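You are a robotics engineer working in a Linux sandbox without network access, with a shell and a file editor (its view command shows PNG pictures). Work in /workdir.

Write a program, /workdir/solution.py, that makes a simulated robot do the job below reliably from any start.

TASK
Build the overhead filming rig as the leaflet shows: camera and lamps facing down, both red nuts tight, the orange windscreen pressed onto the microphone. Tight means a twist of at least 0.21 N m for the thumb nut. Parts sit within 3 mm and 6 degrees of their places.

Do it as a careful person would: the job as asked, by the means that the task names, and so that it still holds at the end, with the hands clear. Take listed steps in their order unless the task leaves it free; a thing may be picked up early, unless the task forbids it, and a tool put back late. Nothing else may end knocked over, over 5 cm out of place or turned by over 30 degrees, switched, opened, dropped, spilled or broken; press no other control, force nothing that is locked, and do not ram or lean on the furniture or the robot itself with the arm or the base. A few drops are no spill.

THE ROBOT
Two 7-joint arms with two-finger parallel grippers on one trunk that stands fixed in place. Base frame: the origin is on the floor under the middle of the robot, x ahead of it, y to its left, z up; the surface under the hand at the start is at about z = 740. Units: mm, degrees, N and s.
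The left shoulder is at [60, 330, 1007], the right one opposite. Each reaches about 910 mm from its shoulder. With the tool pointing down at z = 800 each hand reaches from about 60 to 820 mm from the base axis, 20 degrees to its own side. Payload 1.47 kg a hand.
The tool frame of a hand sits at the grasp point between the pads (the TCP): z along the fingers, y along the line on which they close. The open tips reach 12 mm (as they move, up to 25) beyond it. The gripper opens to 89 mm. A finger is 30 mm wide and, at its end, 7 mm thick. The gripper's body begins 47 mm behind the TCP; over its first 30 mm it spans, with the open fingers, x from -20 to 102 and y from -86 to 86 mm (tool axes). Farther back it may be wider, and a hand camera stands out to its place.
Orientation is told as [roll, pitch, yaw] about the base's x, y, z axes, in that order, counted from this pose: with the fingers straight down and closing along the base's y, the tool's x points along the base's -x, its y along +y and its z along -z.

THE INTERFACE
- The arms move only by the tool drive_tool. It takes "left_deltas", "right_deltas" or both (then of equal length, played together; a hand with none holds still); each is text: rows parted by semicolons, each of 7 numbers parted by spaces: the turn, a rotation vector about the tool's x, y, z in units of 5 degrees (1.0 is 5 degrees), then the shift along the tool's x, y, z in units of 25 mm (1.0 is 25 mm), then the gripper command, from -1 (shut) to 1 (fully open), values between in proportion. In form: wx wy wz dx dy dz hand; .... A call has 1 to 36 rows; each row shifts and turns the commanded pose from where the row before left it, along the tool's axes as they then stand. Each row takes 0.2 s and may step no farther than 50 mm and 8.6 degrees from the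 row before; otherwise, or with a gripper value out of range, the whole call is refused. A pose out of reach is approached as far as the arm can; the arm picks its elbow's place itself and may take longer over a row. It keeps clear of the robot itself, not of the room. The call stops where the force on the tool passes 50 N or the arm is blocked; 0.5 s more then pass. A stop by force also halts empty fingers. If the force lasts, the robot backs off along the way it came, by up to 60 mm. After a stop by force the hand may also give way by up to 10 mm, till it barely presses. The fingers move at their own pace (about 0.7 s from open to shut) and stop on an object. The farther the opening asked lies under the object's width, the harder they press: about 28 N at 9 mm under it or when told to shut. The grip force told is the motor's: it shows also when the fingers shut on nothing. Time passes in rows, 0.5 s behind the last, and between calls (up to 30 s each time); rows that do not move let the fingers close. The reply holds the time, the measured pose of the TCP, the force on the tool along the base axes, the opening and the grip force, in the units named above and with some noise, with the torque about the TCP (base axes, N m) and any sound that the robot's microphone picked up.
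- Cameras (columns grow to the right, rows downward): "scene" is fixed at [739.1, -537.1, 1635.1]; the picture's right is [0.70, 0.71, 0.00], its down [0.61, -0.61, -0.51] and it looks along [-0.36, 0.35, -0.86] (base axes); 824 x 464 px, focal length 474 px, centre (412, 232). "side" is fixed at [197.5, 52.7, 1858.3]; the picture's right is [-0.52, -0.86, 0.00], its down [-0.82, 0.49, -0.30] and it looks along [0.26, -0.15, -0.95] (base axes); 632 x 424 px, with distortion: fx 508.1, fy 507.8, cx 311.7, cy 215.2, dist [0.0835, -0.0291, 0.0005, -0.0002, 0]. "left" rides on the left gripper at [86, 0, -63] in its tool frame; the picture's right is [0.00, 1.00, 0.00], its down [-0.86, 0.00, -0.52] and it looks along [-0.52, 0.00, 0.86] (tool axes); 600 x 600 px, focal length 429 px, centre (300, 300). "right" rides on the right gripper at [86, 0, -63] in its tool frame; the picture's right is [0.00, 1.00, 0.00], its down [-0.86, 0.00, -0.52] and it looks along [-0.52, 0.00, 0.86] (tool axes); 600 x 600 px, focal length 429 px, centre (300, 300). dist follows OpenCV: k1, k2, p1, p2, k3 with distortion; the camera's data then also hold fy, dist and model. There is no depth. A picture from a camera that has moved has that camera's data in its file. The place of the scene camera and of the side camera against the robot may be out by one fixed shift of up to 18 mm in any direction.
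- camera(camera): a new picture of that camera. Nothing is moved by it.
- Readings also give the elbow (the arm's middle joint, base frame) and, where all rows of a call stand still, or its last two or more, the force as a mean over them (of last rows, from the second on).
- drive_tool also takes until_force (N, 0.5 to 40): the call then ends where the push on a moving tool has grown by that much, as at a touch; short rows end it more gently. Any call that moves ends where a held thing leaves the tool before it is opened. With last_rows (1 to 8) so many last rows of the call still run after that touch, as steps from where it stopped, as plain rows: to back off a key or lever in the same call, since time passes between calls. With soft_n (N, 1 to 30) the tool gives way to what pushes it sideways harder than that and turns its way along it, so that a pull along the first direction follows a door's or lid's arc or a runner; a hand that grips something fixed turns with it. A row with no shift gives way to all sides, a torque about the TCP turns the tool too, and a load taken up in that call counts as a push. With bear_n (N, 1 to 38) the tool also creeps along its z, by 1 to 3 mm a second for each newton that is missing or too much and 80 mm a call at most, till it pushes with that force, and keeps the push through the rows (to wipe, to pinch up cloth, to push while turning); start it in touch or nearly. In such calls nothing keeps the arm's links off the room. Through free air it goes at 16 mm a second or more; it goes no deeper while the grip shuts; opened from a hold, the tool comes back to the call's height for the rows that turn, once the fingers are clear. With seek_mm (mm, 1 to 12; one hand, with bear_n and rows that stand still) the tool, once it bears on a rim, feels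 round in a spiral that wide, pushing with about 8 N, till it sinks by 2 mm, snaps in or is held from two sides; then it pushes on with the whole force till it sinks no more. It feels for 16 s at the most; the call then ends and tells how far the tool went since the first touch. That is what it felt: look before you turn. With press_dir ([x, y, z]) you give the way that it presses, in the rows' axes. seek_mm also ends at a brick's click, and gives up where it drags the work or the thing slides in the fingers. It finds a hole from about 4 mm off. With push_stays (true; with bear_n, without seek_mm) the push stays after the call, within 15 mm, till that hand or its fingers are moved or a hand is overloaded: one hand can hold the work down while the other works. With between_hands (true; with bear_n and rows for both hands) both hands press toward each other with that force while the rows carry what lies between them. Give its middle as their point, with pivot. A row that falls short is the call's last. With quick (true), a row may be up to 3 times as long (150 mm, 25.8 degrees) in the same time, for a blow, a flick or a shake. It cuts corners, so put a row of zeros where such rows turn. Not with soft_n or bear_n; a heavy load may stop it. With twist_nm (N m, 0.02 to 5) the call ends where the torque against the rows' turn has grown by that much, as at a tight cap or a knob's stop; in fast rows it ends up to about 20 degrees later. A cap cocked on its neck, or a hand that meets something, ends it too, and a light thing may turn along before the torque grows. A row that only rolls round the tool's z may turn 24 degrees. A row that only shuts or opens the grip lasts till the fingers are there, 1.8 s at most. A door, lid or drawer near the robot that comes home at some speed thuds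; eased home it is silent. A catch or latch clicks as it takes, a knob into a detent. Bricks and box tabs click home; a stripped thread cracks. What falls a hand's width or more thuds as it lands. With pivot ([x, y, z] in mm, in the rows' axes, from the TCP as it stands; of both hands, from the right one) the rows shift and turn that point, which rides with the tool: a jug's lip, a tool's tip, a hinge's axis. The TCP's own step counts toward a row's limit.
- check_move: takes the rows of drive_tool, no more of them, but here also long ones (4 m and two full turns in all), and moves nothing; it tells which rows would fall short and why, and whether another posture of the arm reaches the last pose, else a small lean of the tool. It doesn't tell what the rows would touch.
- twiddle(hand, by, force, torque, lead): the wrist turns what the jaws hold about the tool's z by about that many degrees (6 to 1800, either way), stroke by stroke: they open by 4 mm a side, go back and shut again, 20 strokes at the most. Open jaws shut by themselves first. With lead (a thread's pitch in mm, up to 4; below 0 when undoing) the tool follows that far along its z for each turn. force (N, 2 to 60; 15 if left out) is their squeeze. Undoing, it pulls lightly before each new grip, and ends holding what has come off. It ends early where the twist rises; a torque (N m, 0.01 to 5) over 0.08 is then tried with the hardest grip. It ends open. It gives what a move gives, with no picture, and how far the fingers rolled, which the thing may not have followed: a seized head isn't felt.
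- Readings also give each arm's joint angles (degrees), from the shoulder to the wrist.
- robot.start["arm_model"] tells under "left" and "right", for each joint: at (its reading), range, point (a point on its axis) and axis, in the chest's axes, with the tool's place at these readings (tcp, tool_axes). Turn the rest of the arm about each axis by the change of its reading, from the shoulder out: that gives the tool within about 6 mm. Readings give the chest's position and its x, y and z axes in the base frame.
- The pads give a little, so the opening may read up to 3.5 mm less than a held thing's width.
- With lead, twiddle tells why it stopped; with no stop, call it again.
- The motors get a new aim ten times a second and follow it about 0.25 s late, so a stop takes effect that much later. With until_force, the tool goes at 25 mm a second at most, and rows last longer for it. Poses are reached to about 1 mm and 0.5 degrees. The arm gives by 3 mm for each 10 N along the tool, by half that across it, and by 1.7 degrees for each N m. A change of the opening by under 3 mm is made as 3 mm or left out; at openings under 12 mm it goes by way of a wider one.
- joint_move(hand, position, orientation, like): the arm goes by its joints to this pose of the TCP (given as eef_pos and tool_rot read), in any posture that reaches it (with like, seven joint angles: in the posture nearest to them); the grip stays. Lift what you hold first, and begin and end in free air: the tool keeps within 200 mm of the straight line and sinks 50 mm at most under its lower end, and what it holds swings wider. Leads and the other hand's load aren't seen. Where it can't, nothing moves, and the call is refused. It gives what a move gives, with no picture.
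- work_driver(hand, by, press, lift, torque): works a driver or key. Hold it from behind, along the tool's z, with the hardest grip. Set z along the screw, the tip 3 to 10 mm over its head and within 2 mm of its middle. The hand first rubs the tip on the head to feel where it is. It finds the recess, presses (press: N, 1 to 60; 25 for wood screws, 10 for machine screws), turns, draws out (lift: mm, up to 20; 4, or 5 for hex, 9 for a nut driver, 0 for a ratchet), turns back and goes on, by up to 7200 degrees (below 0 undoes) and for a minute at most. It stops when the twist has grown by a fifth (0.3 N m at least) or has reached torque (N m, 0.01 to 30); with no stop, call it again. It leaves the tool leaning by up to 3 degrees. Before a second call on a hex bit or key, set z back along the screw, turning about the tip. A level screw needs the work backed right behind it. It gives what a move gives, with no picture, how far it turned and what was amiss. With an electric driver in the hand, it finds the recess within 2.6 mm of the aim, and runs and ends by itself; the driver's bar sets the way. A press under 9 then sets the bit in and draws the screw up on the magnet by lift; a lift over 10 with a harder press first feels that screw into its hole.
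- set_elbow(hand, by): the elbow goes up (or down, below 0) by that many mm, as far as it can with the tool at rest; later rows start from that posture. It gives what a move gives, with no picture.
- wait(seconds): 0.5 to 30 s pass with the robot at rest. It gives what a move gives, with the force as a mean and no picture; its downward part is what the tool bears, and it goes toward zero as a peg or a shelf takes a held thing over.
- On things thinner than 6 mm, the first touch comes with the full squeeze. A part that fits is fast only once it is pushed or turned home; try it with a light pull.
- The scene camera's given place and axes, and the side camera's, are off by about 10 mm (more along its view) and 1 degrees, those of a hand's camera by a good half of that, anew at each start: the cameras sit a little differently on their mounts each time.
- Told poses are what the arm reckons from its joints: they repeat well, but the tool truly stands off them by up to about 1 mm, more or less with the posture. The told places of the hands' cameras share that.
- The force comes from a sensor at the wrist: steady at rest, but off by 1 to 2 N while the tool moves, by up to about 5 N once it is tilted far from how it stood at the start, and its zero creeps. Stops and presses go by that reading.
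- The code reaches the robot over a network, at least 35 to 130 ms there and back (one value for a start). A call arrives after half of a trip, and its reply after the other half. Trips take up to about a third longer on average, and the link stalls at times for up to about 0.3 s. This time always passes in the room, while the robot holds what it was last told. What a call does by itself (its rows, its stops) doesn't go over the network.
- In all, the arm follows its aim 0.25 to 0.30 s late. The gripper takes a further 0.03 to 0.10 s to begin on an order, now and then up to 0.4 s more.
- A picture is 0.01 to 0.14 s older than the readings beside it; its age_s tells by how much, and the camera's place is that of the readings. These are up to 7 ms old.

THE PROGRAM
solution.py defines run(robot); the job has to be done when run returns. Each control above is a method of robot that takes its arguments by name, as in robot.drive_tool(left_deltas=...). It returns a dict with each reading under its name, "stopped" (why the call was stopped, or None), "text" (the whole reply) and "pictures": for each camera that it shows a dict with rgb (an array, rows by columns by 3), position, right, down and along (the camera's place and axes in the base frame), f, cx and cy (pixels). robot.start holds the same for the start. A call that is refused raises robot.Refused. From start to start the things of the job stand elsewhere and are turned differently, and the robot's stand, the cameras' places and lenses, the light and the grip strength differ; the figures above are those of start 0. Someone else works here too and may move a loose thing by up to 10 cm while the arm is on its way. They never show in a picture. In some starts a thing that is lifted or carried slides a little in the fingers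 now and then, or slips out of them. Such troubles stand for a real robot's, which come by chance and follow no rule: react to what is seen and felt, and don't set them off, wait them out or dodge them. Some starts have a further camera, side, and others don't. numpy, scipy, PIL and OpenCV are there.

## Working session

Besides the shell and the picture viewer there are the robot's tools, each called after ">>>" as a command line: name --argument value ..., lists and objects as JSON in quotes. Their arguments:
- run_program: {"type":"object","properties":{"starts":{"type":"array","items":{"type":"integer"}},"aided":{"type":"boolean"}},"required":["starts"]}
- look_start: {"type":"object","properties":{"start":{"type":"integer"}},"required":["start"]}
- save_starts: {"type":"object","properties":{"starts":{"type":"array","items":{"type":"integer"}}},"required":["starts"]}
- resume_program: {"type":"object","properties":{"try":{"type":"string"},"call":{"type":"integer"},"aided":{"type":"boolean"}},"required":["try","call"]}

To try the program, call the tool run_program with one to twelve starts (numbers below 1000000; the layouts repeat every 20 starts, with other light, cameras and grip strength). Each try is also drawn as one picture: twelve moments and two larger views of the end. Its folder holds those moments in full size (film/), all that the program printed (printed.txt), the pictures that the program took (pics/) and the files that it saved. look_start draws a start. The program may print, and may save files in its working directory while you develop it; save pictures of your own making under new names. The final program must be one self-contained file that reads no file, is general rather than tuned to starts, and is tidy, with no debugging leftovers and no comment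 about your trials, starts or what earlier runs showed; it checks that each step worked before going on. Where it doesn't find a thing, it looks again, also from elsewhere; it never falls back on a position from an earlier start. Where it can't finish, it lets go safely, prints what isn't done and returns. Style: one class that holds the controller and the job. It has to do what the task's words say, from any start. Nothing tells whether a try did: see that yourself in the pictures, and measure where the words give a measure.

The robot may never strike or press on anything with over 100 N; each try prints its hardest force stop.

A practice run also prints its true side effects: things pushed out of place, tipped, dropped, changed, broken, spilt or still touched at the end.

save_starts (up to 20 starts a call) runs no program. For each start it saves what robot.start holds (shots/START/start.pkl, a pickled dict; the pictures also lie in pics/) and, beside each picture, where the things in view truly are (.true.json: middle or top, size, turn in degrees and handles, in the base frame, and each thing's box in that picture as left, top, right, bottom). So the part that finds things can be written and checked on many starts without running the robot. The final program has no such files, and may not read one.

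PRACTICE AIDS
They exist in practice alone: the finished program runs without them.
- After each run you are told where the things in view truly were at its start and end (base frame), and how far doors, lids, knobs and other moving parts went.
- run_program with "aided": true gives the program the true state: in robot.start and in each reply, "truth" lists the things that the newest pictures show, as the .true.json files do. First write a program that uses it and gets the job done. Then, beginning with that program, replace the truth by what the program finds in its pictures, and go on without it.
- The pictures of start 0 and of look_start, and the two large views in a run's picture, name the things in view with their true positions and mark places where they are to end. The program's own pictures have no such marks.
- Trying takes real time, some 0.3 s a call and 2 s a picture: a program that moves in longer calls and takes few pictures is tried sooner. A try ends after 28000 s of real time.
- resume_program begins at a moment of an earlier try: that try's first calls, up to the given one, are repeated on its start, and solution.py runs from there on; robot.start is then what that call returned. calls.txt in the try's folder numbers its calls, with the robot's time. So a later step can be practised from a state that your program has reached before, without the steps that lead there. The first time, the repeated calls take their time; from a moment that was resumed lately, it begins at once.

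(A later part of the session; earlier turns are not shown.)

>>> run_program --starts '[112,113,114,115,116,117,118,119,120,121,122,126]' --aided true

```text
start 112: the program ran to its end; ended at 1973 s after 1274 calls; force stops 0; side effects: none; picture: runs/033_start112/film.png
truly, at the start (base frame, mm): filming plate middle [585.0, -38.0, 764.0], turned -94.0 degrees; camera bridge middle [523.0, 399.0, 763.0], turned -24.0 degrees; square post middle [655.0, 263.0, 833.0], turned -92.0 degrees; lamp diffuser middle [553.0, -274.0, 756.0], turned -92.0 degrees; puck lamp middle [658.0, -278.0, 764.0], turned -92.0 degrees; square post middle [653.0, 198.0, 833.0], turned -92.0 degrees; lamp diffuser middle [550.0, -349.0, 756.0], turned -92.0 degrees; puck lamp middle [655.0, -353.0, 764.0], turned -92.0 degrees; video camera middle [452.0, -290.0, 765.0], turned -92.0 degrees; camera battery middle [448.0, -405.0, 759.0], turned -92.0 degrees; sound recorder middle [601.0, -426.0, 770.0], turned -2.0 degrees; microphone middle [563.0, 201.0, 784.0], turned -92.0 degrees; thumb nut middle [431.0, 275.0, 752.0], turned -92.0 degrees; thumb nut middle [428.0, 207.0, 752.0], turned -92.0 degrees; microphone windscreen middle [515.0, 267.0, 761.0], turned -92.0 degrees; camera tray middle [555.0, -349.0, 748.0], turned -92.0 degrees
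truly, at the end (base frame, mm): filming plate middle [585.0, -38.0, 764.0], turned -94.0 degrees; camera bridge middle [610.0, -40.0, 924.0], turned -95.0 degrees; square post middle [601.0, -165.0, 845.0], turned -6.0 degrees; lamp diffuser middle [616.0, 30.0, 920.0], turned 32.0 degrees; puck lamp middle [617.0, 30.0, 937.0], turned -132.0 degrees; square post middle [620.0, 84.0, 845.0], turned -5.0 degrees; lamp diffuser middle [605.0, -110.0, 920.0], turned -43.0 degrees; puck lamp middle [606.0, -110.0, 937.0], turned -179.0 degrees; video camera middle [611.0, -40.0, 933.0], turned -95.0 degrees; camera battery middle [611.0, -39.0, 957.0], turned -95.0 degrees; sound recorder middle [523.0, 61.0, 782.0], turned 86.0 degrees; microphone middle [508.0, -132.0, 796.0], turned -89.0 degrees; thumb nut middle [620.0, 84.0, 932.0], turned -70.0 degrees; thumb nut middle [601.0, -165.0, 932.0], turned -15.0 degrees; microphone windscreen middle [508.0, -132.0, 837.0], turned -141.0 degrees; camera tray middle [555.0, -349.0, 748.0], turned -92.0 degrees
Trying again, as the microphone slipped in the fingers.
Trying again, as the post slipped in the fingers.
Trying again, as the bridge slipped in the fingers.
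Trying again, as the nut slipped in the fingers.
Trying again, as the nut slipped in the fingers.
Trying again, as the diffuser slipped in the fingers.
Trying again, as the diffuser slipped in the fingers.
Trying again, as the lamp slipped in the fingers.
Trying again, as the lamp slipped in the fingers.
Trying again, as the battery slipped in the fingers.
The rig is built.

start 113: the program ran to its end; ended at 1271 s after 819 calls; force stops 0; side effects: none; picture: runs/033_start113/film.png
truly, at the start (base frame, mm): filming plate middle [460.0, 47.0, 764.0], turned -176.0 degrees; camera bridge middle [449.0, 439.0, 764.0], turned -15.0 degrees; square post middle [563.0, 330.0, 833.0], turned -89.0 degrees; lamp diffuser middle [452.0, -154.0, 756.0], turned -90.0 degrees; puck lamp middle [557.0, -153.0, 764.0], turned -90.0 degrees; square post middle [564.0, 265.0, 833.0], turned -89.0 degrees; lamp diffuser middle [453.0, -229.0, 756.0], turned -90.0 degrees; puck lamp middle [558.0, -228.0, 764.0], turned -90.0 degrees; video camera middle [352.0, -175.0, 765.0], turned -90.0 degrees; camera battery middle [353.0, -290.0, 759.0], turned -90.0 degrees; sound recorder middle [506.0, -304.0, 770.0], turned 0.0 degrees; microphone middle [474.0, 264.0, 784.0], turned -89.0 degrees; thumb nut middle [338.0, 332.0, 752.0], turned -89.0 degrees; thumb nut middle [339.0, 264.0, 752.0], turned -89.0 degrees; microphone windscreen middle [423.0, 328.0, 761.0], turned -89.0 degrees; filming rig leaflet middle [822.0, -250.0, 873.0], turned -74.0 degrees
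truly, at the end (base frame, mm): filming plate middle [460.0, 47.0, 764.0], turned -176.0 degrees; camera bridge middle [461.0, 22.0, 924.0], turned -176.0 degrees; square post middle [337.0, 14.0, 845.0], turned -178.0 degrees; lamp diffuser middle [532.0, 27.0, 920.0], turned -174.0 degrees; puck lamp middle [532.0, 28.0, 937.0], turned 138.0 degrees; square post middle [586.0, 30.0, 845.0], turned -87.0 degrees; lamp diffuser middle [392.0, 17.0, 920.0], turned 170.0 degrees; puck lamp middle [393.0, 17.0, 937.0], turned -56.0 degrees; video camera middle [462.0, 22.0, 933.0], turned -175.0 degrees; camera battery middle [461.0, 22.0, 957.0], turned 5.0 degrees; sound recorder middle [550.0, 123.0, 782.0], turned 4.0 degrees; microphone middle [355.0, 110.0, 796.0], turned -13.0 degrees; thumb nut middle [337.0, 14.0, 932.0], turned -130.0 degrees; thumb nut middle [586.0, 30.0, 932.0], turned 123.0 degrees; microphone windscreen middle [355.0, 110.0, 836.0], turned -131.0 degrees; frame tray middle [453.0, 348.0, 754.0], turned -89.0 degrees
Trying again, as the recorder slipped in the fingers.
Trying again, as the windscreen slipped in the fingers.
Trying again, as the bridge slipped in the fingers.
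Trying again, as the nut slipped in the fingers.
Trying again, as the camera slipped in the fingers.
The rig is built.

start 114: the program ran to its end; ended at 2149 s after 1561 calls; force stops 0; side effects: none; picture: runs/033_start114/film.png
truly, at the start (base frame, mm): filming plate middle [443.0, 30.0, 764.0], turned -83.0 degrees; camera bridge middle [548.0, 417.0, 763.0], turned 179.0 degrees; square post middle [563.0, 313.0, 833.0], turned -99.0 degrees; lamp diffuser middle [441.0, -225.0, 756.0], turned -86.0 degrees; puck lamp middle [546.0, -218.0, 764.0], turned -86.0 degrees; square post middle [554.0, 249.0, 833.0], turned -99.0 degrees; lamp diffuser middle [445.0, -299.0, 756.0], turned -86.0 degrees; puck lamp middle [550.0, -293.0, 764.0], turned -86.0 degrees; video camera middle [342.0, -251.0, 765.0], turned -86.0 degrees; camera battery middle [349.0, -366.0, 759.0], turned -86.0 degrees; sound recorder middle [503.0, -371.0, 770.0], turned 4.0 degrees; microphone middle [465.0, 262.0, 784.0], turned -99.0 degrees; thumb nut middle [342.0, 352.0, 752.0], turned -99.0 degrees; thumb nut middle [331.0, 285.0, 752.0], turned -99.0 degrees; microphone windscreen middle [425.0, 334.0, 761.0], turned -99.0 degrees; camera tray middle [450.0, -299.0, 748.0], turned -86.0 degrees
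truly, at the end (base frame, mm): filming plate middle [443.0, 30.0, 764.0], turned -83.0 degrees; camera bridge middle [468.0, 33.0, 925.0], turned 97.0 degrees; square post middle [454.0, 157.0, 845.0], turned -83.0 degrees; lamp diffuser middle [441.0, -225.0, 756.0], turned -86.0 degrees; puck lamp middle [546.0, -218.0, 764.0], turned -86.0 degrees; square post middle [482.0, -92.0, 845.0], turned -83.0 degrees; lamp diffuser middle [445.0, -299.0, 756.0], turned -86.0 degrees; puck lamp middle [550.0, -293.0, 764.0], turned -86.0 degrees; video camera middle [342.0, -251.0, 765.0], turned -86.0 degrees; camera battery middle [349.0, -366.0, 759.0], turned -86.0 degrees; sound recorder middle [363.0, 116.0, 782.0], turned 97.0 degrees; microphone middle [384.0, -77.0, 796.0], turned -67.0 degrees; thumb nut middle [342.0, 352.0, 752.0], turned -99.0 degrees; thumb nut middle [495.0, -92.0, 938.0], turned -36.0 degrees; microphone windscreen middle [384.0, -77.0, 836.0], turned 168.0 degrees; frame tray middle [458.0, 349.0, 754.0], turned -99.0 degrees
Trying again, as the microphone slipped in the fingers.
Trying again, as the windscreen slipped in the fingers.
Trying again, as the post slipped in the fingers.
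Trying again, as the post slipped in the fingers.
Trying again, as the bridge slipped in the fingers.
Trying again, as the nut slipped in the fingers.
Trying again, as the nut does not get tight.
Trying again, as the nut does not get tight.
Trying again, as the fingers missed the nut on its stud.
Trying again, as the nut is no longer where it was.
Stopped, as the nut could not be found. Not fitted: 2 x nut, 2 x diffuser, 2 x lamp, 1 x camera, 1 x battery.

start 115: the program ran to its end; ended at 1529 s after 1002 calls; force stops 0; side effects: none; picture: runs/033_start115/film.png
truly, at the start (base frame, mm): filming plate middle [550.0, 72.0, 764.0], turned 6.0 degrees; camera bridge middle [542.0, 455.0, 764.0], turned 10.0 degrees; square post middle [652.0, 335.0, 833.0], turned -97.0 degrees; lamp diffuser middle [541.0, -126.0, 756.0], turned -86.0 degrees; puck lamp middle [646.0, -119.0, 764.0], turned -86.0 degrees; square post middle [643.0, 271.0, 833.0], turned -97.0 degrees; lamp diffuser middle [546.0, -201.0, 756.0], turned -86.0 degrees; puck lamp middle [651.0, -194.0, 764.0], turned -86.0 degrees; video camera middle [443.0, -153.0, 765.0], turned -86.0 degrees; camera battery middle [451.0, -268.0, 759.0], turned -86.0 degrees; sound recorder middle [604.0, -272.0, 770.0], turned 4.0 degrees; microphone middle [554.0, 283.0, 784.0], turned -97.0 degrees; thumb nut middle [429.0, 370.0, 752.0], turned -97.0 degrees; thumb nut middle [420.0, 302.0, 752.0], turned -97.0 degrees; microphone windscreen middle [513.0, 354.0, 761.0], turned -97.0 degrees; camera tray middle [551.0, -201.0, 748.0], turned -86.0 degrees
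truly, at the end (base frame, mm): filming plate middle [550.0, 72.0, 764.0], turned 6.0 degrees; camera bridge middle [547.0, 97.0, 924.0], turned -174.0 degrees; square post middle [423.0, 83.0, 845.0], turned -85.0 degrees; lamp diffuser middle [478.0, 90.0, 920.0], turned 72.0 degrees; puck lamp middle [618.0, 105.0, 937.0], turned -120.0 degrees; square post middle [671.0, 111.0, 845.0], turned -174.0 degrees; lamp diffuser middle [617.0, 105.0, 920.0], turned -6.0 degrees; puck lamp middle [478.0, 90.0, 937.0], turned -67.0 degrees; video camera middle [547.0, 97.0, 933.0], turned -174.0 degrees; camera battery middle [548.0, 98.0, 957.0], turned -174.0 degrees; sound recorder middle [464.0, -8.0, 782.0], turned 6.0 degrees; microphone middle [657.0, 14.0, 796.0], turned -84.0 degrees; thumb nut middle [423.0, 83.0, 932.0], turned -106.0 degrees; thumb nut middle [671.0, 111.0, 932.0], turned 26.0 degrees; microphone windscreen middle [657.0, 13.0, 837.0], turned -121.0 degrees; frame tray middle [545.0, 370.0, 754.0], turned -97.0 degrees
Trying again, as the post slipped in the fingers.
Trying again, as the post slipped in the fingers.
Trying again, as the nut is no longer where it was.
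Trying again, as the nut slipped in the fingers.
Trying again, as the diffuser slipped in the fingers.
Trying again, as the diffuser slipped in the fingers.
Trying again, as the lamp slipped in the fingers.
Trying again, as the camera slipped in the fingers.
The rig is built.

start 116: the program ran to its end; ended at 1597 s after 1032 calls; force stops 0; side effects: none; picture: runs/033_start116/film.png
truly, at the start (base frame, mm): filming plate middle [512.0, 66.0, 764.0], turned -86.0 degrees; camera bridge middle [508.0, 504.0, 763.0], turned 179.0 degrees; square post middle [560.0, 378.0, 833.0], turned -82.0 degrees; lamp diffuser middle [453.0, -168.0, 756.0], turned -90.0 degrees; puck lamp middle [558.0, -168.0, 764.0], turned -90.0 degrees; square post middle [569.0, 314.0, 833.0], turned -82.0 degrees; lamp diffuser middle [453.0, -243.0, 756.0], turned -90.0 degrees; puck lamp middle [558.0, -243.0, 764.0], turned -90.0 degrees; video camera middle [353.0, -188.0, 765.0], turned -90.0 degrees; camera battery middle [353.0, -303.0, 759.0], turned -90.0 degrees; sound recorder middle [506.0, -318.0, 770.0], turned 0.0 degrees; microphone middle [480.0, 301.0, 784.0], turned -82.0 degrees; thumb nut middle [336.0, 351.0, 752.0], turned -82.0 degrees; thumb nut middle [346.0, 284.0, 752.0], turned -82.0 degrees; microphone windscreen middle [421.0, 358.0, 761.0], turned -82.0 degrees; camera tray middle [458.0, -243.0, 748.0], turned -90.0 degrees
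truly, at the end (base frame, mm): filming plate middle [512.0, 66.0, 764.0], turned -86.0 degrees; camera bridge middle [538.0, 68.0, 925.0], turned 94.0 degrees; square post middle [529.0, 193.0, 845.0], turned -177.0 degrees; lamp diffuser middle [543.0, -1.0, 921.0], turned -39.0 degrees; puck lamp middle [532.0, 138.0, 937.0], turned -106.0 degrees; square post middle [546.0, -56.0, 845.0], turned 3.0 degrees; lamp diffuser middle [532.0, 138.0, 921.0], turned 36.0 degrees; puck lamp middle [543.0, -1.0, 937.0], turned -38.0 degrees; video camera middle [538.0, 68.0, 933.0], turned -86.0 degrees; camera battery middle [539.0, 69.0, 957.0], turned -86.0 degrees; sound recorder middle [436.0, 157.0, 782.0], turned 94.0 degrees; microphone middle [449.0, -38.0, 796.0], turned -81.0 degrees; thumb nut middle [529.0, 192.0, 932.0], turned 175.0 degrees; thumb nut middle [547.0, -56.0, 932.0], turned -173.0 degrees; microphone windscreen middle [449.0, -38.0, 836.0], turned -146.0 degrees; frame tray middle [448.0, 382.0, 754.0], turned -82.0 degrees
Trying again, as the microphone slipped in the fingers.
Trying again, as the windscreen slipped in the fingers.
Trying again, as the post slipped in the fingers.
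Trying again, as the post slipped in the fingers.
Trying again, as the nut is no longer where it was.
Trying again, as the nut slipped in the fingers.
Trying again, as the diffuser slipped in the fingers.
Trying again, as the diffuser slipped in the fingers.
Trying again, as the lamp slipped in the fingers.
The rig is built.

start 117: the program ran to its end; ended at 1416 s after 868 calls; force stops 0; side effects: none; picture: runs/033_start117/film.png
truly, at the start (base frame, mm): filming plate middle [591.0, -108.0, 764.0], turned 166.0 degrees; camera bridge middle [566.0, 339.0, 764.0], turned 1.0 degrees; square post middle [709.0, 242.0, 833.0], turned -89.0 degrees; lamp diffuser middle [600.0, -325.0, 756.0], turned -89.0 degrees; puck lamp middle [705.0, -324.0, 764.0], turned -89.0 degrees; square post middle [710.0, 177.0, 833.0], turned -89.0 degrees; lamp diffuser middle [601.0, -400.0, 756.0], turned -89.0 degrees; puck lamp middle [706.0, -399.0, 764.0], turned -89.0 degrees; video camera middle [500.0, -346.0, 765.0], turned -89.0 degrees; camera battery middle [502.0, -461.0, 759.0], turned -89.0 degrees; sound recorder middle [655.0, -474.0, 770.0], turned 1.0 degrees; microphone middle [621.0, 176.0, 784.0], turned -89.0 degrees; thumb nut middle [484.0, 243.0, 752.0], turned -89.0 degrees; thumb nut middle [485.0, 175.0, 752.0], turned -89.0 degrees; microphone windscreen middle [569.0, 240.0, 761.0], turned -89.0 degrees; camera tray middle [606.0, -400.0, 748.0], turned -89.0 degrees
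truly, at the end (base frame, mm): filming plate middle [591.0, -108.0, 764.0], turned 166.0 degrees; camera bridge middle [585.0, -133.0, 924.0], turned 166.0 degrees; square post middle [464.0, -102.0, 845.0], turned -106.0 degrees; lamp diffuser middle [654.0, -150.0, 920.0], turned -148.0 degrees; puck lamp middle [654.0, -149.0, 937.0], turned -44.0 degrees; square post middle [706.0, -162.0, 845.0], turned -15.0 degrees; lamp diffuser middle [518.0, -116.0, 920.0], turned -118.0 degrees; puck lamp middle [518.0, -115.0, 937.0], turned -5.0 degrees; video camera middle [586.0, -132.0, 933.0], turned -14.0 degrees; camera battery middle [586.0, -132.0, 957.0], turned -14.0 degrees; sound recorder middle [700.0, -63.0, 782.0], turned -14.0 degrees; thumb nut middle [464.0, -102.0, 932.0], turned 54.0 degrees; thumb nut middle [706.0, -162.0, 932.0], turned -145.0 degrees; microphone windscreen middle [511.0, -16.0, 836.0], turned -164.0 degrees; camera tray middle [606.0, -400.0, 748.0], turned -89.0 degrees
Trying again, as the post slipped in the fingers.
Trying again, as the nut slipped in the fingers.
Trying again, as the nut slipped in the fingers.
Trying again, as the lamp slipped in the fingers.
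Trying again, as the camera slipped in the fingers.
The rig is built.

start 118: the program ran to its end; ended at 1799 s after 1127 calls; force stops 0; side effects: none; picture: runs/033_start118/film.png
truly, at the start (base frame, mm): filming plate middle [652.0, 74.0, 764.0], turned 7.0 degrees; camera bridge middle [575.0, 453.0, 763.0], turned 178.0 degrees; square post middle [727.0, 320.0, 833.0], turned -90.0 degrees; lamp diffuser middle [594.0, -254.0, 756.0], turned -88.0 degrees; puck lamp middle [698.0, -250.0, 764.0], turned -88.0 degrees; square post middle [727.0, 255.0, 833.0], turned -90.0 degrees; lamp diffuser middle [596.0, -329.0, 756.0], turned -88.0 degrees; puck lamp middle [701.0, -325.0, 764.0], turned -88.0 degrees; video camera middle [494.0, -277.0, 765.0], turned -88.0 degrees; camera battery middle [498.0, -392.0, 759.0], turned -88.0 degrees; sound recorder middle [651.0, -402.0, 770.0], turned 2.0 degrees; microphone middle [637.0, 256.0, 784.0], turned -90.0 degrees; thumb nut middle [502.0, 327.0, 752.0], turned -90.0 degrees; thumb nut middle [502.0, 259.0, 752.0], turned -90.0 degrees; microphone windscreen middle [587.0, 321.0, 761.0], turned -90.0 degrees; frame tray middle [617.0, 341.0, 754.0], turned -90.0 degrees
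truly, at the end (base frame, mm): filming plate middle [652.0, 74.0, 764.0], turned 7.0 degrees; camera bridge middle [649.0, 99.0, 924.0], turned 7.0 degrees; square post middle [525.0, 84.0, 845.0], turned -84.0 degrees; lamp diffuser middle [719.0, 109.0, 920.0], turned -118.0 degrees; puck lamp middle [720.0, 109.0, 937.0], turned -5.0 degrees; square post middle [773.0, 115.0, 845.0], turned -84.0 degrees; lamp diffuser middle [580.0, 90.0, 920.0], turned 3.0 degrees; puck lamp middle [581.0, 90.0, 937.0], turned -31.0 degrees; video camera middle [650.0, 100.0, 933.0], turned -173.0 degrees; camera battery middle [650.0, 100.0, 957.0], turned 7.0 degrees; sound recorder middle [567.0, -7.0, 782.0], turned 7.0 degrees; microphone middle [760.0, 17.0, 796.0], turned -150.0 degrees; thumb nut middle [525.0, 84.0, 932.0], turned 138.0 degrees; thumb nut middle [773.0, 115.0, 932.0], turned -57.0 degrees; microphone windscreen middle [760.0, 17.0, 837.0], turned -161.0 degrees; camera tray middle [602.0, -328.0, 748.0], turned -88.0 degrees
Trying again, as the post slipped in the fingers.
Trying again, as the post slipped in the fingers.
Trying again, as the diffuser slipped in the fingers.
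Trying again, as the diffuser slipped in the fingers.
Trying again, as the lamp slipped in the fingers.
Trying again, as the lamp slipped in the fingers.
Trying again, as the camera slipped in the fingers.
Trying again, as the battery slipped in the fingers.
Trying again, as the fingers missed the battery.
The rig is built.

start 119: the program ran to its end; ended at 1820 s after 1098 calls; force stops 0; side effects: none; picture: runs/033_start119/film.png
truly, at the start (base frame, mm): filming plate middle [626.0, -27.0, 764.0], turned -94.0 degrees; camera bridge middle [683.0, 398.0, 763.0], turned 13.0 degrees; square post middle [702.0, 260.0, 833.0], turned -90.0 degrees; lamp diffuser middle [600.0, -256.0, 756.0], turned -89.0 degrees; puck lamp middle [705.0, -255.0, 764.0], turned -89.0 degrees; square post middle [702.0, 195.0, 833.0], turned -90.0 degrees; lamp diffuser middle [600.0, -331.0, 756.0], turned -89.0 degrees; puck lamp middle [705.0, -330.0, 764.0], turned -89.0 degrees; video camera middle [500.0, -277.0, 765.0], turned -89.0 degrees; camera battery middle [501.0, -392.0, 759.0], turned -89.0 degrees; sound recorder middle [654.0, -406.0, 770.0], turned 1.0 degrees; microphone middle [612.0, 195.0, 784.0], turned -90.0 degrees; thumb nut middle [477.0, 264.0, 752.0], turned -90.0 degrees; thumb nut middle [477.0, 196.0, 752.0], turned -90.0 degrees; microphone windscreen middle [562.0, 259.0, 761.0], turned -90.0 degrees; camera tray middle [605.0, -331.0, 748.0], turned -89.0 degrees
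truly, at the end (base frame, mm): filming plate middle [626.0, -27.0, 764.0], turned -94.0 degrees; camera bridge middle [652.0, -29.0, 925.0], turned 86.0 degrees; square post middle [642.0, -154.0, 845.0], turned -5.0 degrees; lamp diffuser middle [657.0, 42.0, 921.0], turned -4.0 degrees; puck lamp middle [658.0, 42.0, 937.0], turned -125.0 degrees; square post middle [660.0, 96.0, 845.0], turned -95.0 degrees; lamp diffuser middle [648.0, -98.0, 920.0], turned -39.0 degrees; puck lamp middle [648.0, -98.0, 937.0], turned -65.0 degrees; video camera middle [653.0, -29.0, 933.0], turned -94.0 degrees; camera battery middle [654.0, -29.0, 957.0], turned 86.0 degrees; sound recorder middle [563.0, 73.0, 782.0], turned 86.0 degrees; microphone middle [548.0, -121.0, 796.0], turned -64.0 degrees; thumb nut middle [643.0, -154.0, 932.0], turned -152.0 degrees; thumb nut middle [661.0, 96.0, 932.0], turned 11.0 degrees; microphone windscreen middle [548.0, -121.0, 837.0], turned -86.0 degrees; camera tray middle [605.0, -331.0, 748.0], turned -89.0 degrees
Trying again, as the recorder slipped in the fingers.
Trying again, as the windscreen slipped in the fingers.
Trying again, as the post slipped in the fingers.
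Trying again, as the nut slipped in the fingers.
Trying again, as the fingers missed the diffuser.
Trying again, as the battery slipped in the fingers.
The rig is built.

start 120: the program ran to its end; ended at 1574 s after 1055 calls; force stops 0; side effects: none; picture: runs/033_start120/film.png
truly, at the start (base frame, mm): filming plate middle [450.0, -28.0, 764.0], turned -176.0 degrees; camera bridge middle [477.0, 367.0, 757.0], turned 1.0 degrees; square post middle [519.0, 210.0, 833.0], turned -89.0 degrees; lamp diffuser middle [383.0, -296.0, 756.0], turned -85.0 degrees; puck lamp middle [488.0, -287.0, 764.0], turned -85.0 degrees; square post middle [521.0, 145.0, 833.0], turned -89.0 degrees; lamp diffuser middle [390.0, -371.0, 756.0], turned -85.0 degrees; puck lamp middle [494.0, -362.0, 764.0], turned -85.0 degrees; video camera middle [285.0, -324.0, 765.0], turned -85.0 degrees; camera battery middle [295.0, -439.0, 759.0], turned -85.0 degrees; sound recorder middle [449.0, -441.0, 770.0], turned 5.0 degrees; microphone middle [431.0, 143.0, 784.0], turned -89.0 degrees; thumb nut middle [294.0, 210.0, 752.0], turned -89.0 degrees; thumb nut middle [296.0, 142.0, 752.0], turned -89.0 degrees; microphone windscreen middle [379.0, 207.0, 761.0], turned -89.0 degrees; camera tray middle [395.0, -370.0, 748.0], turned -85.0 degrees
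truly, at the end (base frame, mm): filming plate middle [451.0, -28.0, 764.0], turned -176.0 degrees; camera bridge middle [453.0, -53.0, 924.0], turned -176.0 degrees; square post middle [328.0, -62.0, 845.0], turned -177.0 degrees; lamp diffuser middle [522.0, -48.0, 920.0], turned -94.0 degrees; puck lamp middle [522.0, -47.0, 937.0], turned -117.0 degrees; square post middle [577.0, -44.0, 845.0], turned -87.0 degrees; lamp diffuser middle [383.0, -59.0, 930.0], turned -57.0 degrees; puck lamp middle [404.0, -215.0, 760.0], turned -160.0 degrees; video camera middle [453.0, -52.0, 933.0], turned 4.0 degrees; camera battery middle [453.0, -53.0, 957.0], turned 4.0 degrees; sound recorder middle [541.0, 49.0, 782.0], turned 4.0 degrees; microphone middle [346.0, 35.0, 796.0], turned -174.0 degrees; thumb nut middle [328.0, -62.0, 932.0], turned -54.0 degrees; thumb nut middle [577.0, -44.0, 932.0], turned -176.0 degrees; microphone windscreen middle [346.0, 35.0, 836.0], turned 173.0 degrees; camera tray middle [394.0, -370.0, 748.0], turned -85.0 degrees
Trying again, as the microphone slipped in the fingers.
Trying again, as the windscreen slipped in the fingers.
Trying again, as the post slipped in the fingers.
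Trying again, as the post slipped in the fingers.
Trying again, as the bridge slipped in the fingers.
Trying again, as the nut slipped in the fingers.
Trying again, as the lamp slipped in the fingers.
Trying again, as the lamp slipped in the fingers.
Trying again, as the battery slipped in the fingers.
The rig is built.

start 121: the program ran to its end; ended at 1657 s after 1093 calls; force stops 0; side effects: none; picture: runs/033_start121/film.png
truly, at the start (base frame, mm): filming plate middle [535.0, 109.0, 764.0], turned -6.0 degrees; camera bridge middle [489.0, 567.0, 761.0], turned -40.0 degrees; square post middle [648.0, 418.0, 833.0], turned -89.0 degrees; lamp diffuser middle [544.0, -87.0, 756.0], turned -88.0 degrees; puck lamp middle [649.0, -84.0, 764.0], turned -88.0 degrees; square post middle [649.0, 353.0, 833.0], turned -89.0 degrees; lamp diffuser middle [546.0, -162.0, 756.0], turned -88.0 degrees; puck lamp middle [651.0, -159.0, 764.0], turned -88.0 degrees; video camera middle [445.0, -110.0, 765.0], turned -88.0 degrees; camera battery middle [448.0, -225.0, 759.0], turned -88.0 degrees; sound recorder middle [601.0, -236.0, 770.0], turned 2.0 degrees; microphone middle [559.0, 351.0, 784.0], turned -89.0 degrees; thumb nut middle [423.0, 418.0, 752.0], turned -89.0 degrees; thumb nut middle [424.0, 350.0, 752.0], turned -89.0 degrees; microphone windscreen middle [508.0, 415.0, 761.0], turned -89.0 degrees; camera tray middle [551.0, -162.0, 748.0], turned -88.0 degrees
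truly, at the end (base frame, mm): filming plate middle [535.0, 109.0, 764.0], turned -6.0 degrees; camera bridge middle [538.0, 134.0, 924.0], turned -6.0 degrees; square post middle [413.0, 148.0, 845.0], turned -98.0 degrees; lamp diffuser middle [608.0, 127.0, 920.0], turned -141.0 degrees; puck lamp middle [608.0, 127.0, 937.0], turned -113.0 degrees; square post middle [662.0, 121.0, 845.0], turned 172.0 degrees; lamp diffuser middle [469.0, 142.0, 920.0], turned -167.0 degrees; puck lamp middle [469.0, 142.0, 937.0], turned -70.0 degrees; video camera middle [539.0, 134.0, 933.0], turned -6.0 degrees; camera battery middle [539.0, 134.0, 957.0], turned 174.0 degrees; sound recorder middle [433.0, 51.0, 782.0], turned -6.0 degrees; microphone middle [627.0, 29.0, 796.0], turned 19.0 degrees; thumb nut middle [413.0, 148.0, 932.0], turned 53.0 degrees; thumb nut middle [662.0, 121.0, 932.0], turned 130.0 degrees; microphone windscreen middle [627.0, 29.0, 836.0], turned 71.0 degrees; frame tray middle [537.0, 435.0, 754.0], turned -89.0 degrees
Trying again, as the microphone slipped in the fingers.
Trying again, as the windscreen slipped in the fingers.
Trying again, as the post slipped in the fingers.
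Trying again, as the bridge slipped in the fingers.
Trying again, as the bridge slipped in the fingers.
Trying again, as the nut is no longer where it was.
Trying again, as the diffuser slipped in the fingers.
Trying again, as the lamp slipped in the fingers.
Trying again, as the lamp slipped in the fingers.
Trying again, as the camera slipped in the fingers.
The rig is built.

start 122: the program ran to its end; ended at 2695 s after 1740 calls; force stops 0; side effects: none; picture: runs/033_start122/film.png
truly, at the start (base frame, mm): filming plate middle [574.0, 115.0, 764.0], turned 83.0 degrees; camera bridge middle [566.0, 500.0, 764.0], turned -1.0 degrees; square post middle [675.0, 414.0, 833.0], turned -91.0 degrees; lamp diffuser middle [554.0, -131.0, 756.0], turned -91.0 degrees; puck lamp middle [659.0, -133.0, 764.0], turned -91.0 degrees; square post middle [675.0, 349.0, 833.0], turned -91.0 degrees; lamp diffuser middle [553.0, -206.0, 756.0], turned -91.0 degrees; puck lamp middle [658.0, -208.0, 764.0], turned -91.0 degrees; video camera middle [454.0, -150.0, 765.0], turned -91.0 degrees; camera battery middle [452.0, -265.0, 759.0], turned -91.0 degrees; sound recorder middle [605.0, -282.0, 770.0], turned -1.0 degrees; microphone middle [585.0, 350.0, 784.0], turned -91.0 degrees; thumb nut middle [450.0, 421.0, 752.0], turned -91.0 degrees; thumb nut middle [450.0, 353.0, 752.0], turned -91.0 degrees; microphone windscreen middle [535.0, 415.0, 761.0], turned -91.0 degrees; camera tray middle [558.0, -206.0, 748.0], turned -91.0 degrees
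truly, at the end (base frame, mm): filming plate middle [574.0, 115.0, 764.0], turned 83.0 degrees; camera bridge middle [550.0, 119.0, 924.0], turned -98.0 degrees; square post middle [533.0, -5.0, 845.0], turned -99.0 degrees; lamp diffuser middle [559.0, 188.0, 920.0], turned -4.0 degrees; puck lamp middle [559.0, 188.0, 937.0], turned -16.0 degrees; square post middle [565.0, 243.0, 845.0], turned -97.0 degrees; lamp diffuser middle [540.0, 49.0, 920.0], turned -9.0 degrees; puck lamp middle [541.0, 49.0, 937.0], turned 175.0 degrees; video camera middle [550.0, 119.0, 933.0], turned -98.0 degrees; camera battery middle [550.0, 119.0, 957.0], turned -98.0 degrees; sound recorder middle [631.0, 12.0, 782.0], turned 82.0 degrees; microphone middle [656.0, 205.0, 796.0], turned -103.0 degrees; thumb nut middle [533.0, -5.0, 932.0], turned -154.0 degrees; thumb nut middle [565.0, 242.0, 932.0], turned 4.0 degrees; microphone windscreen middle [656.0, 205.0, 836.0], turned -173.0 degrees; frame tray middle [566.0, 435.0, 754.0], turned -91.0 degrees
Trying again, as the microphone slipped in the fingers.
Trying again, as the recorder slipped in the fingers.
Trying again, as the recorder did not stay in its seat.
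Trying again, as the post slipped in the fingers.
Trying again, as the bridge slipped in the fingers.
Trying again, as the nut slipped in the fingers.
Trying again, as the nut slipped in the fingers.
Trying again, as the diffuser slipped in the fingers.
Trying again, as the lamp slipped in the fingers.
Trying again, as the lamp slipped in the fingers.
Trying again, as the camera slipped in the fingers.
Trying again, as the battery slipped in the fingers.
The rig is built.

start 126: the program ran to its end; ended at 1897 s after 1273 calls; force stops 0; side effects: none; picture: runs/033_start126/film.png
truly, at the start (base frame, mm): filming plate middle [543.0, -91.0, 764.0], turned 1.0 degrees; camera bridge middle [628.0, 309.0, 763.0], turned -30.0 degrees; square post middle [667.0, 167.0, 833.0], turned -94.0 degrees; lamp diffuser middle [542.0, -275.0, 756.0], turned -89.0 degrees; puck lamp middle [646.0, -273.0, 764.0], turned -89.0 degrees; square post middle [663.0, 103.0, 833.0], turned -94.0 degrees; lamp diffuser middle [543.0, -350.0, 756.0], turned -89.0 degrees; puck lamp middle [648.0, -348.0, 764.0], turned -89.0 degrees; video camera middle [442.0, -296.0, 765.0], turned -89.0 degrees; camera battery middle [444.0, -411.0, 759.0], turned -89.0 degrees; sound recorder middle [597.0, -424.0, 770.0], turned 1.0 degrees; microphone middle [573.0, 108.0, 784.0], turned -94.0 degrees; thumb nut middle [442.0, 186.0, 752.0], turned -94.0 degrees; thumb nut middle [438.0, 118.0, 752.0], turned -94.0 degrees; microphone windscreen middle [527.0, 176.0, 761.0], turned -94.0 degrees; camera tray middle [548.0, -350.0, 748.0], turned -89.0 degrees
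truly, at the end (base frame, mm): filming plate middle [543.0, -91.0, 764.0], turned 1.0 degrees; camera bridge middle [543.0, -67.0, 924.0], turned -179.0 degrees; square post middle [418.0, -68.0, 845.0], turned -90.0 degrees; lamp diffuser middle [614.0, -66.0, 920.0], turned -51.0 degrees; puck lamp middle [614.0, -65.0, 937.0], turned -88.0 degrees; square post middle [668.0, -65.0, 845.0], turned -90.0 degrees; lamp diffuser middle [474.0, -67.0, 920.0], turned -88.0 degrees; puck lamp middle [474.0, -67.0, 937.0], turned -36.0 degrees; video camera middle [544.0, -66.0, 933.0], turned -179.0 degrees; camera battery middle [544.0, -66.0, 957.0], turned -179.0 degrees; sound recorder middle [449.0, -163.0, 782.0], turned 1.0 degrees; microphone middle [644.0, -160.0, 796.0], turned -63.0 degrees; thumb nut middle [418.0, -68.0, 932.0], turned -80.0 degrees; thumb nut middle [668.0, -65.0, 932.0], turned 147.0 degrees; microphone windscreen middle [644.0, -160.0, 837.0], turned 162.0 degrees; camera tray middle [548.0, -350.0, 748.0], turned -89.0 degrees
Trying again, as the microphone slipped in the fingers.
Trying again, as the windscreen slipped in the fingers.
Trying again, as the post slipped in the fingers.
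Trying again, as the nut slipped in the fingers.
Trying again, as the diffuser slipped in the fingers.
Trying again, as the diffuser slipped in the fingers.
Trying again, as the lamp slipped in the fingers.
Trying again, as the lamp slipped in the fingers.
Trying again, as the camera slipped in the fingers.
Trying again, as the battery slipped in the fingers.
The rig is built.
```

```bash
cd /workdir; dev/ls 033_start120 175 | awk '/checkpoint.* lamp/{c++} c>=1' | head -42
```

```text
== checkpoint 888 lamp
PLAN lamp ('right', 'w', 40, 'tilt', 0) 0.2s
track lamp True [0.72, 0.75] [ 494.6 -362.   745. ] [ -0.1   0.2 150.2] moved [-0.3  0.  -0.1] [-0.1  0.2 -0. ] vs truth [ 0.5 -0.   1. ] tilt 0/0
TOSS lamp at lift 38
== checkpoint 903 toss
DROP the lamp slipped in the fingers held for 1.1 s
SETBACK the lamp slipped in the fingers
LIES lamp last seen [ 494.5 -362.   811.4] [([523.0, -47.0, 937.0], 0), ([494.0, -362.0, 764.0], 0)]
track frame tray False [0.0, 0.0] [409.7 226.7 740.6] [ -0.2   0.3 -88.5] moved [0. 0. 0.] [ 0. -0.  0.] 
track camera tray True [0.83, 0.86] [ 394.6 -369.9  738.8] [ -0.8  -0.6 -84.9] moved [-0.  -0.1  0.4] [-0.1 -0.4  0.1] 
spot lamp [0.66, 0.23, 0.15, 0.27, 0.63, 0.14, 0.11, 0.15] [ 494.6 -363.1  746. ] [-0.   0.   0.1] vs truth [ 0.6 -1.1  2. ] tilt 0/0
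EXAM 931 lamp [ 494.6 -363.1  746. ] True [0.75, 0.75] vs truth [-0.5 -0.2  0. ] tilt 0/0 9s
PLAN lamp ('right', 'w', 40, 'tilt', 0) 0.2s
track lamp True [0.76, 0.76] [ 493.9 -362.1  744.3] [  0.    0.2 147.1] moved [0.4 0.  0.3] [ 0.   0.2 -0. ] vs truth [-0.2 -0.1  0.3] tilt 0/0
hold lamp 0.74 0.74 d[ 0.4 -0.  -0.4] r[ 0. -0. -0.] vs truth [-0.5 -0.   0.7] tilt 0/0
hold lamp 0.75 0.75 d[ 0.1 -0.   0.1] r[ 0.  -0.1  0.1] vs truth [-0.1 -0.7  0.6] tilt 1/0
track plate True [0.8, 0.8] [450.3 -28.6 756.2] [   0.    0. -176.] moved [-0.  -0.3  0.1] [ 0. -0.  0.] vs truth [-0.7 -0.6  0.2] tilt 0/0
track diffuser True [0.84, 0.84] [383.3 -58.4 907.8] [   0.5    0.3 -176.1] moved [0.8 0.3 0.2] [-0.1 -0.1  0. ] vs truth [ 0.2 -0.3  0.4] tilt 1/0
SHORT lamp 0.5
held 17.9 s
SEAT lamp 0.8 [0.73, 0.73, 0.73, 0.71] vs truth [-0.4  0.2  0.6] tilt 0/0
== checkpoint 956 lamp
PLAN camera ('left', 'w', 21, 'tilt', 0) 0.1s
track camera True [0.66, 0.74] [ 285.2 -323.4  744. ] [ 0.1 -0.6 94.7] moved [ 0.3  1.6 -0.1] [ 0.1 -0.6 -0.3] vs truth [ 0.2  0.4 -0. ] tilt 1/0
hold camera 0.61 0.71 d[ 0.4 -0.1  0.5] r[-0.   0.2 -0. ] vs truth [ 0.4  0.7 -0.1] tilt 0/0
hold camera 0.64 0.64 d[ 0.2 -0.1 -0.2] r[-0.  -0.2  0.1] vs truth [-1.5 -0.1 -0.2] tilt 1/1
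track plate True [0.81, 0.79] [450.8 -28.6 756.2] [   0.    0. -176.] moved [ 0.4 -0.  -0. ] [-0.  0. -0.] vs truth [-0.2 -0.6  0.2] tilt 0/0
track bridge True [0.78, 0.78] [452.9 -53.8 917.1] [ 0.3 -0.1  4.2] moved [0.5 0.2 0. ] [0.9 0.5 0.2] vs truth [-0.1 -0.8  1.7] tilt 0/0
SHORT camera -1.3
held 16.4 s
SEAT camera -0.1 [0.8, 0.8, 0.8, 0.8] vs truth [ 0.5 -0.   1. ] tilt 0/0
== checkpoint 983 camera
PLAN battery ('left', 'w', 12, 'tilt', 30) 0.3s
track battery True [0.36, 0.73] [ 294.7 -438.4  745.4] [-0.1 -1.9 95. ] moved [-1.   0.5  0.5] [-0.1 -1.9 -0.1] vs truth [-0.2  0.1  1.4] tilt 2/0
TOSS battery at lift 43
== checkpoint 998 toss
DROP the battery slipped in the fingers held for 1.1 s
SETBACK the battery slipped in the fingers
LIES battery last seen [ 294.2 -439.1  806. ] [([296.0, -438.0, 759.0], 0)]
track frame tray False [0.0, 0.0] [409.7 226.7 740.6] [ -0.2   0.3 -88.5] moved [0. 0. 0.] [ 0. -0.  0.] vs truth [ 15.7 596.6   7.1] tilt 0/0
track camera tray True [0.75, 0.76] [ 393.9 -370.1  739. ] [ -0.4  -0.6 -84.9] moved [-0.7 -0.1  0.2] [ 0.3  0.1 -0. ] vs truth [-0.  0. -1.] tilt 1/0
spot battery [0.76, 0.51, 0.63, 0.26, 0.28, 0.31, 0.03, 0.08] [ 295.  -438.2  742.9] [ 0.   0.  95.4] vs truth [-1.  -0.2 -1.1] tilt 0/0
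```

```bash
cd /workdir; dev/ls 033_start114 175 | awk '/checkpoint.* bridge/{c++} c>=1' | grep -av "WRING\|track .* tray\|track plate" | head -52
```

```text
== checkpoint 484 bridge
PLAN nut ('right', 'w', 28, 'tilt', 0) 1.1s
track nut True [0.66, 0.63] [331.4 284.2 744. ] [  -0.     0.1 -107.3] moved [-0.2  0.1 -0.4] [-0.   0.1  0. ] vs truth [-0.6 -0.8  0.5] tilt 0/0
TOSS nut at lift 27
== checkpoint 500 toss
DROP the nut slipped in the fingers held for 1.1 s
SETBACK the nut slipped in the fingers
LIES nut last seen [331.9 284.1 798.5] [([342.0, 352.0, 752.0], 0), ([332.0, 283.0, 752.0], 0)]
spot nut [0.81, 0.38, 0.42, 0.35, 0.41, 0.25, 0.0, 0.0] [331.3 282.5 743.6] [-0.  -0.   0.1] vs truth [-0.7 -0.5  0.1] tilt 0/0
EXAM 530 nut [331.3 282.5 743.6] True [0.8, 0.77] vs truth [-0.7 -0.1  0.1] tilt 0/0 7s
PLAN nut ('right', 'w', 28, 'tilt', 0) 1.1s
track nut True [0.7, 0.71] [331.3 282.8 743.5] [   0.1   -0.1 -134.6] moved [ 0. -0. -0.] [ 0.1 -0.1  0. ] vs truth [-0.7 -0.1  0. ] tilt 0/0
hold nut 0.62 0.65 d[ 0.2 -0.1  0.5] r[-0.1 -0.   0.1] vs truth [-0.2 -0.2 -0.4] tilt 0/0
hold nut 0.58 0.61 d[ 0.7 -0.  -0.5] r[-0.1  0.2 -0.1] vs truth [-0.8 -1.2 -1. ] tilt 1/1
track bridge True [0.06, 0.76] [470.3  34.4 923.2] [ 0.8  5.  97.8] moved [1.7 1.3 2.5] [0.2 4.4 3.4] vs truth [-0.7 -0.8 -2.2] tilt 5/4
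SHORT nut -8.4
hold nut 0.53 0.61 d[-0.4 -0.   0.2] r[0.1 0.1 0.1] vs truth [-0.4 -1.4 -1.1] tilt 5/5
SHORT nut -8.2
SETBACK the nut does not get tight
PLAN nut ('left', 'w', 28, 'tilt', 0) 1.0s
track nut True [0.12, 0.58] [489.4 -82.7 941.6] [-0.2  0.8 52.9] moved [ 1.8  5.3 -0.5] [-0.2  0.8  0. ] vs truth [-0.6 -0.6  0.1] tilt 1/4
SETBACK the nut does not get tight
PLAN nut ('left', 'w', 28, 'tilt', 0) 1.1s
track nut True [0.13, 0.54] [488.7 -88.4 942.2] [-0.4  0.  52.9] moved [-2.8 -4.2  0.1] [-0.4  0.   0. ] vs truth [-0.4 -0.4  0.7] tilt 0/4
hold nut 0.31 0.62 d[ 0.4 -0.  -0.3] r[-0.3  3.6  0. ] vs truth [ 0.4  0.6 -0.6] tilt 4/4
hold nut 0.58 0.6 d[ 0.3  0.  -0.2] r[-0.2 -0.1 -0.1] vs truth [ 0.5  0.1 -0.5] tilt 5/5
track bridge True [0.28, 0.84] [471.2  32.6 924.6] [-0.5  4.1 97.8] moved [ 1.1 -1.2  1.7] [-1.4 -0.9 -0. ] vs truth [ 0.  -0.8 -0.8] tilt 4/4
SHORT nut -7.6
hold nut 0.6 0.62 d[-0.3 -0.1  0.2] r[-0.1  0.2 -0. ] vs truth [-0.1  1.1 -0.8] tilt 5/4
SHORT nut -7.4
SETBACK the fingers missed the nut on its stud
PLAN nut ('left', 'w', 28, 'tilt', 0) 0.9s
track nut False [0.04, 0.27] [489.1 -91.6 941.6] [ 0.   0.  82.8] moved [0. 0. 0.] [0. 0. 0.] vs truth [-5.9  0.4 12.1] tilt 0/28
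SETBACK the nut is no longer where it was
LIES nut last seen [489.1 -91.6 950.1] [([342.0, 352.0, 752.0], 0), ([495.0, -92.0, 938.0], 28)]
EXAM 1249 nut [487.9 -90.4 941.6] False [0.43, 0.22]  11s
EXAM 1275 nut [ 543. -145.  740.] False []  5s
route 4 rows 7.5s
EXAM 1287 nut [ 447. -154.  740.] False []  38s
EXAM 1303 nut [ 393. -154.  740.] False []  5s
route 2 rows 8.3s
EXAM 1323 nut [ 444. -154.  740.] False []  38s
EXAM 1337 nut [498.  -76.  932.6] False []  5s
EXAM 1352 nut [ 549. -145.  740.] False []  5s
EXAM 1376 nut [492.  -82.  932.6] False [0.19, 0.24]  8s
route 2 rows 43.8s
EXAM 1392 nut [504.  -94.  756.6] False []  49s
route 2 rows 30.9s
EXAM 1408 nut [423.  -91.  756.6] False []  36s
EXAM 1434 nut [351.  329.  743.9] False [0.14, 0.21]  9s
EXAM 1452 nut [ 477. -169.  740.] False []  6s
EXAM 1466 nut [504.  -73.  932.6] False []  5s
```

```bash
cd /workdir; dev/ls 033_start114 175 | awk '/checkpoint.* post/{c++} c>=2' | grep -av "WRING\|track .* tray\|track plate" | head -24; echo; dev/ls 033_start120 175 | awk '/checkpoint.* diffuser/{c++} c>=2' | grep -av "track .* tray\|track plate"| head -30
```

```text
== checkpoint 368 post
PLAN bridge ('left', 'w', 49, 'tilt', 0) 0.1s
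track bridge True [0.86, 0.86] [548.8 416.9 754.5] [  0.6   4.3 178.6] moved [-0.3  0.4  0.5] [-0.4 -0.   0.1] vs truth [0.2 0.  0. ] tilt 4/4
TOSS bridge at lift 36
== checkpoint 383 toss
DROP the bridge slipped in the fingers held for 1.2 s
SETBACK the bridge slipped in the fingers
LIES bridge last seen [548.8 417.1 809.3] [([548.0, 418.0, 763.0], 4)]
spot bridge [0.81, 0.81, 0.82] [548.7 416.6 754.2] [  4.6   4.2 179.7] vs truth [ 0.1 -0.7 -0.3] tilt 6/4
spot bridge [0.81, 0.81, 0.82] [548.7 417.2 754.2] [ -0.9   4.2 179.7] vs truth [ 0.1 -0.9 -0.2] tilt 4/4
spot bridge [0.81, 0.81, 0.82] [548.7 416.9 754.3] [  2.    4.2 179.7] vs truth [ 0.1 -0.8 -0.1] tilt 5/4
EXAM 411 bridge [548.7 416.6 754.2] True [0.85, 0.7] vs truth [-0.1 -0.7 -0.6] tilt 4/4 4s
PLAN bridge ('left', 'w', 49, 'tilt', 0) 0.1s
track bridge True [0.89, 0.89] [548.4 417.6 754.6] [  0.8   4.2 179.7] moved [-0.2  0.4  0.7] [ 0.1 -0.   0. ] vs truth [-0.2 -0.3  0.1] tilt 4/4
hold bridge 0.83 0.84 d[-0.1 -0.   0.1] r[-0.1  0.2  0.1] vs truth [-0.1  0.1  0.1] tilt 4/4
hold bridge 0.81 0.83 d[-0.3  0.1  0.3] r[ 0.3 -0.   0.1] vs truth [ 0.1 -1.  -0. ] tilt 0/0
track post False [0.0, 0.0] [484.2 -88.7 755.9] [   0.1   -0.2 -172. ] moved [0. 0. 0.] [0. 0. 0.] vs truth [ 2.5  2.4 -0.1] tilt 0/0
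track post False [0.0, 0.0] [448.7 158.3 755.7] [   0.1   -0.  -171.9] moved [0. 0. 0.] [ 0. -0. -0.] vs truth [-4.3  1.4 -0.3] tilt 0/0
SHORT bridge 18.2
hold bridge 0.83 0.84 d[ 0.2 -0.  -0.1] r[-0.1 -0.2 -0.1] vs truth [-0.3  0.2 -0.4] tilt 1/1
SHORT bridge 18.2
SHORT bridge 9.4
held 26.1 s
SEAT bridge 3.6 [0.39, 0.43, 0.44, 0.38] vs truth [-1.9  0.8 -6. ] tilt 0/4

== checkpoint 820 diffuser
PLAN lamp ('right', 'w', 40, 'tilt', 0) 0.2s
track lamp True [0.57, 0.73] [ 487.9 -287.4  744.3] [  0.4   0.1 165.1] moved [-0.8  0.4 -1.8] [ 0.4  0.1 -0. ] vs truth [-0.1 -0.2  0.3] tilt 0/0
TOSS lamp at lift 39
== checkpoint 835 toss
DROP the lamp slipped in the fingers held for 1.1 s
SETBACK the lamp slipped in the fingers
LIES lamp last seen [ 487.8 -287.5  810. ] [([487.0, -288.0, 764.0], 0), ([494.0, -362.0, 764.0], 0)]
spot lamp [0.69, 0.69, 0.21, 0.18, 0.23, 0.15, 0.17, 0.08] [ 487.  -287.8  744.8] [0.  0.  0.4] vs truth [-0.   0.2  0.8] tilt 0/0
EXAM 863 lamp [ 487.  -287.8  744.8] True [0.76, 0.74] vs truth [-0.5  0.4  0. ] tilt 0/0 9s
PLAN lamp ('right', 'w', 40, 'tilt', 0) 0.2s
track lamp True [0.76, 0.75] [ 486.8 -287.8  744.6] [  0.1   0.3 156.7] moved [ 0.4 -0.1  0.5] [ 0.1  0.3 -0. ] vs truth [-0.3  0.3  0.6] tilt 0/0
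hold lamp 0.7 0.71 d[ 0.9 -0.1 -0.7] r[-0.2 -0.4 -0.1] vs truth [ 0.5 -0.5  0.2] tilt 0/0
hold lamp 0.72 0.74 d[-0.3  0.   0.5] r[ 0.1 -0.1  0.4] vs truth [ 0.2 -0.2  0.7] tilt 1/1
track diffuser True [0.29, 0.83] [523.3 -48.7 908.1] [  0.2   1.3 153.9] moved [ 1.2  0.3 -1. ] [ 0.   0.3 -0. ] vs truth [ 0.  -0.6  0.7] tilt 1/0
SHORT lamp 0.5
held 18.6 s
SEAT lamp 0.9 [0.72, 0.73, 0.73, 0.71] vs truth [ 0.6 -0.9  0.9] tilt 1/0
== checkpoint 888 lamp
PLAN lamp ('right', 'w', 40, 'tilt', 0) 0.2s
track lamp True [0.72, 0.75] [ 494.6 -362.   745. ] [ -0.1   0.2 150.2] moved [-0.3  0.  -0.1] [-0.1  0.2 -0. ] vs truth [ 0.5 -0.   1. ] tilt 0/0
TOSS lamp at lift 38
== checkpoint 903 toss
DROP the lamp slipped in the fingers held for 1.1 s
SETBACK the lamp slipped in the fingers
LIES lamp last seen [ 494.5 -362.   811.4] [([523.0, -47.0, 937.0], 0), ([494.0, -362.0, 764.0], 0)]
spot lamp [0.66, 0.23, 0.15, 0.27, 0.63, 0.14, 0.11, 0.15] [ 494.6 -363.1  746. ] [-0.   0.   0.1] vs truth [ 0.6 -1.1  2. ] tilt 0/0
EXAM 931 lamp [ 494.6 -363.1  746. ] True [0.75, 0.75] vs truth [-0.5 -0.2  0. ] tilt 0/0 9s
PLAN lamp ('right', 'w', 40, 'tilt', 0) 0.2s
track lamp True [0.76, 0.76] [ 493.9 -362.1  744.3] [  0.    0.2 147.1] moved [0.4 0.  0.3] [ 0.   0.2 -0. ] vs truth [-0.2 -0.1  0.3] tilt 0/0
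```

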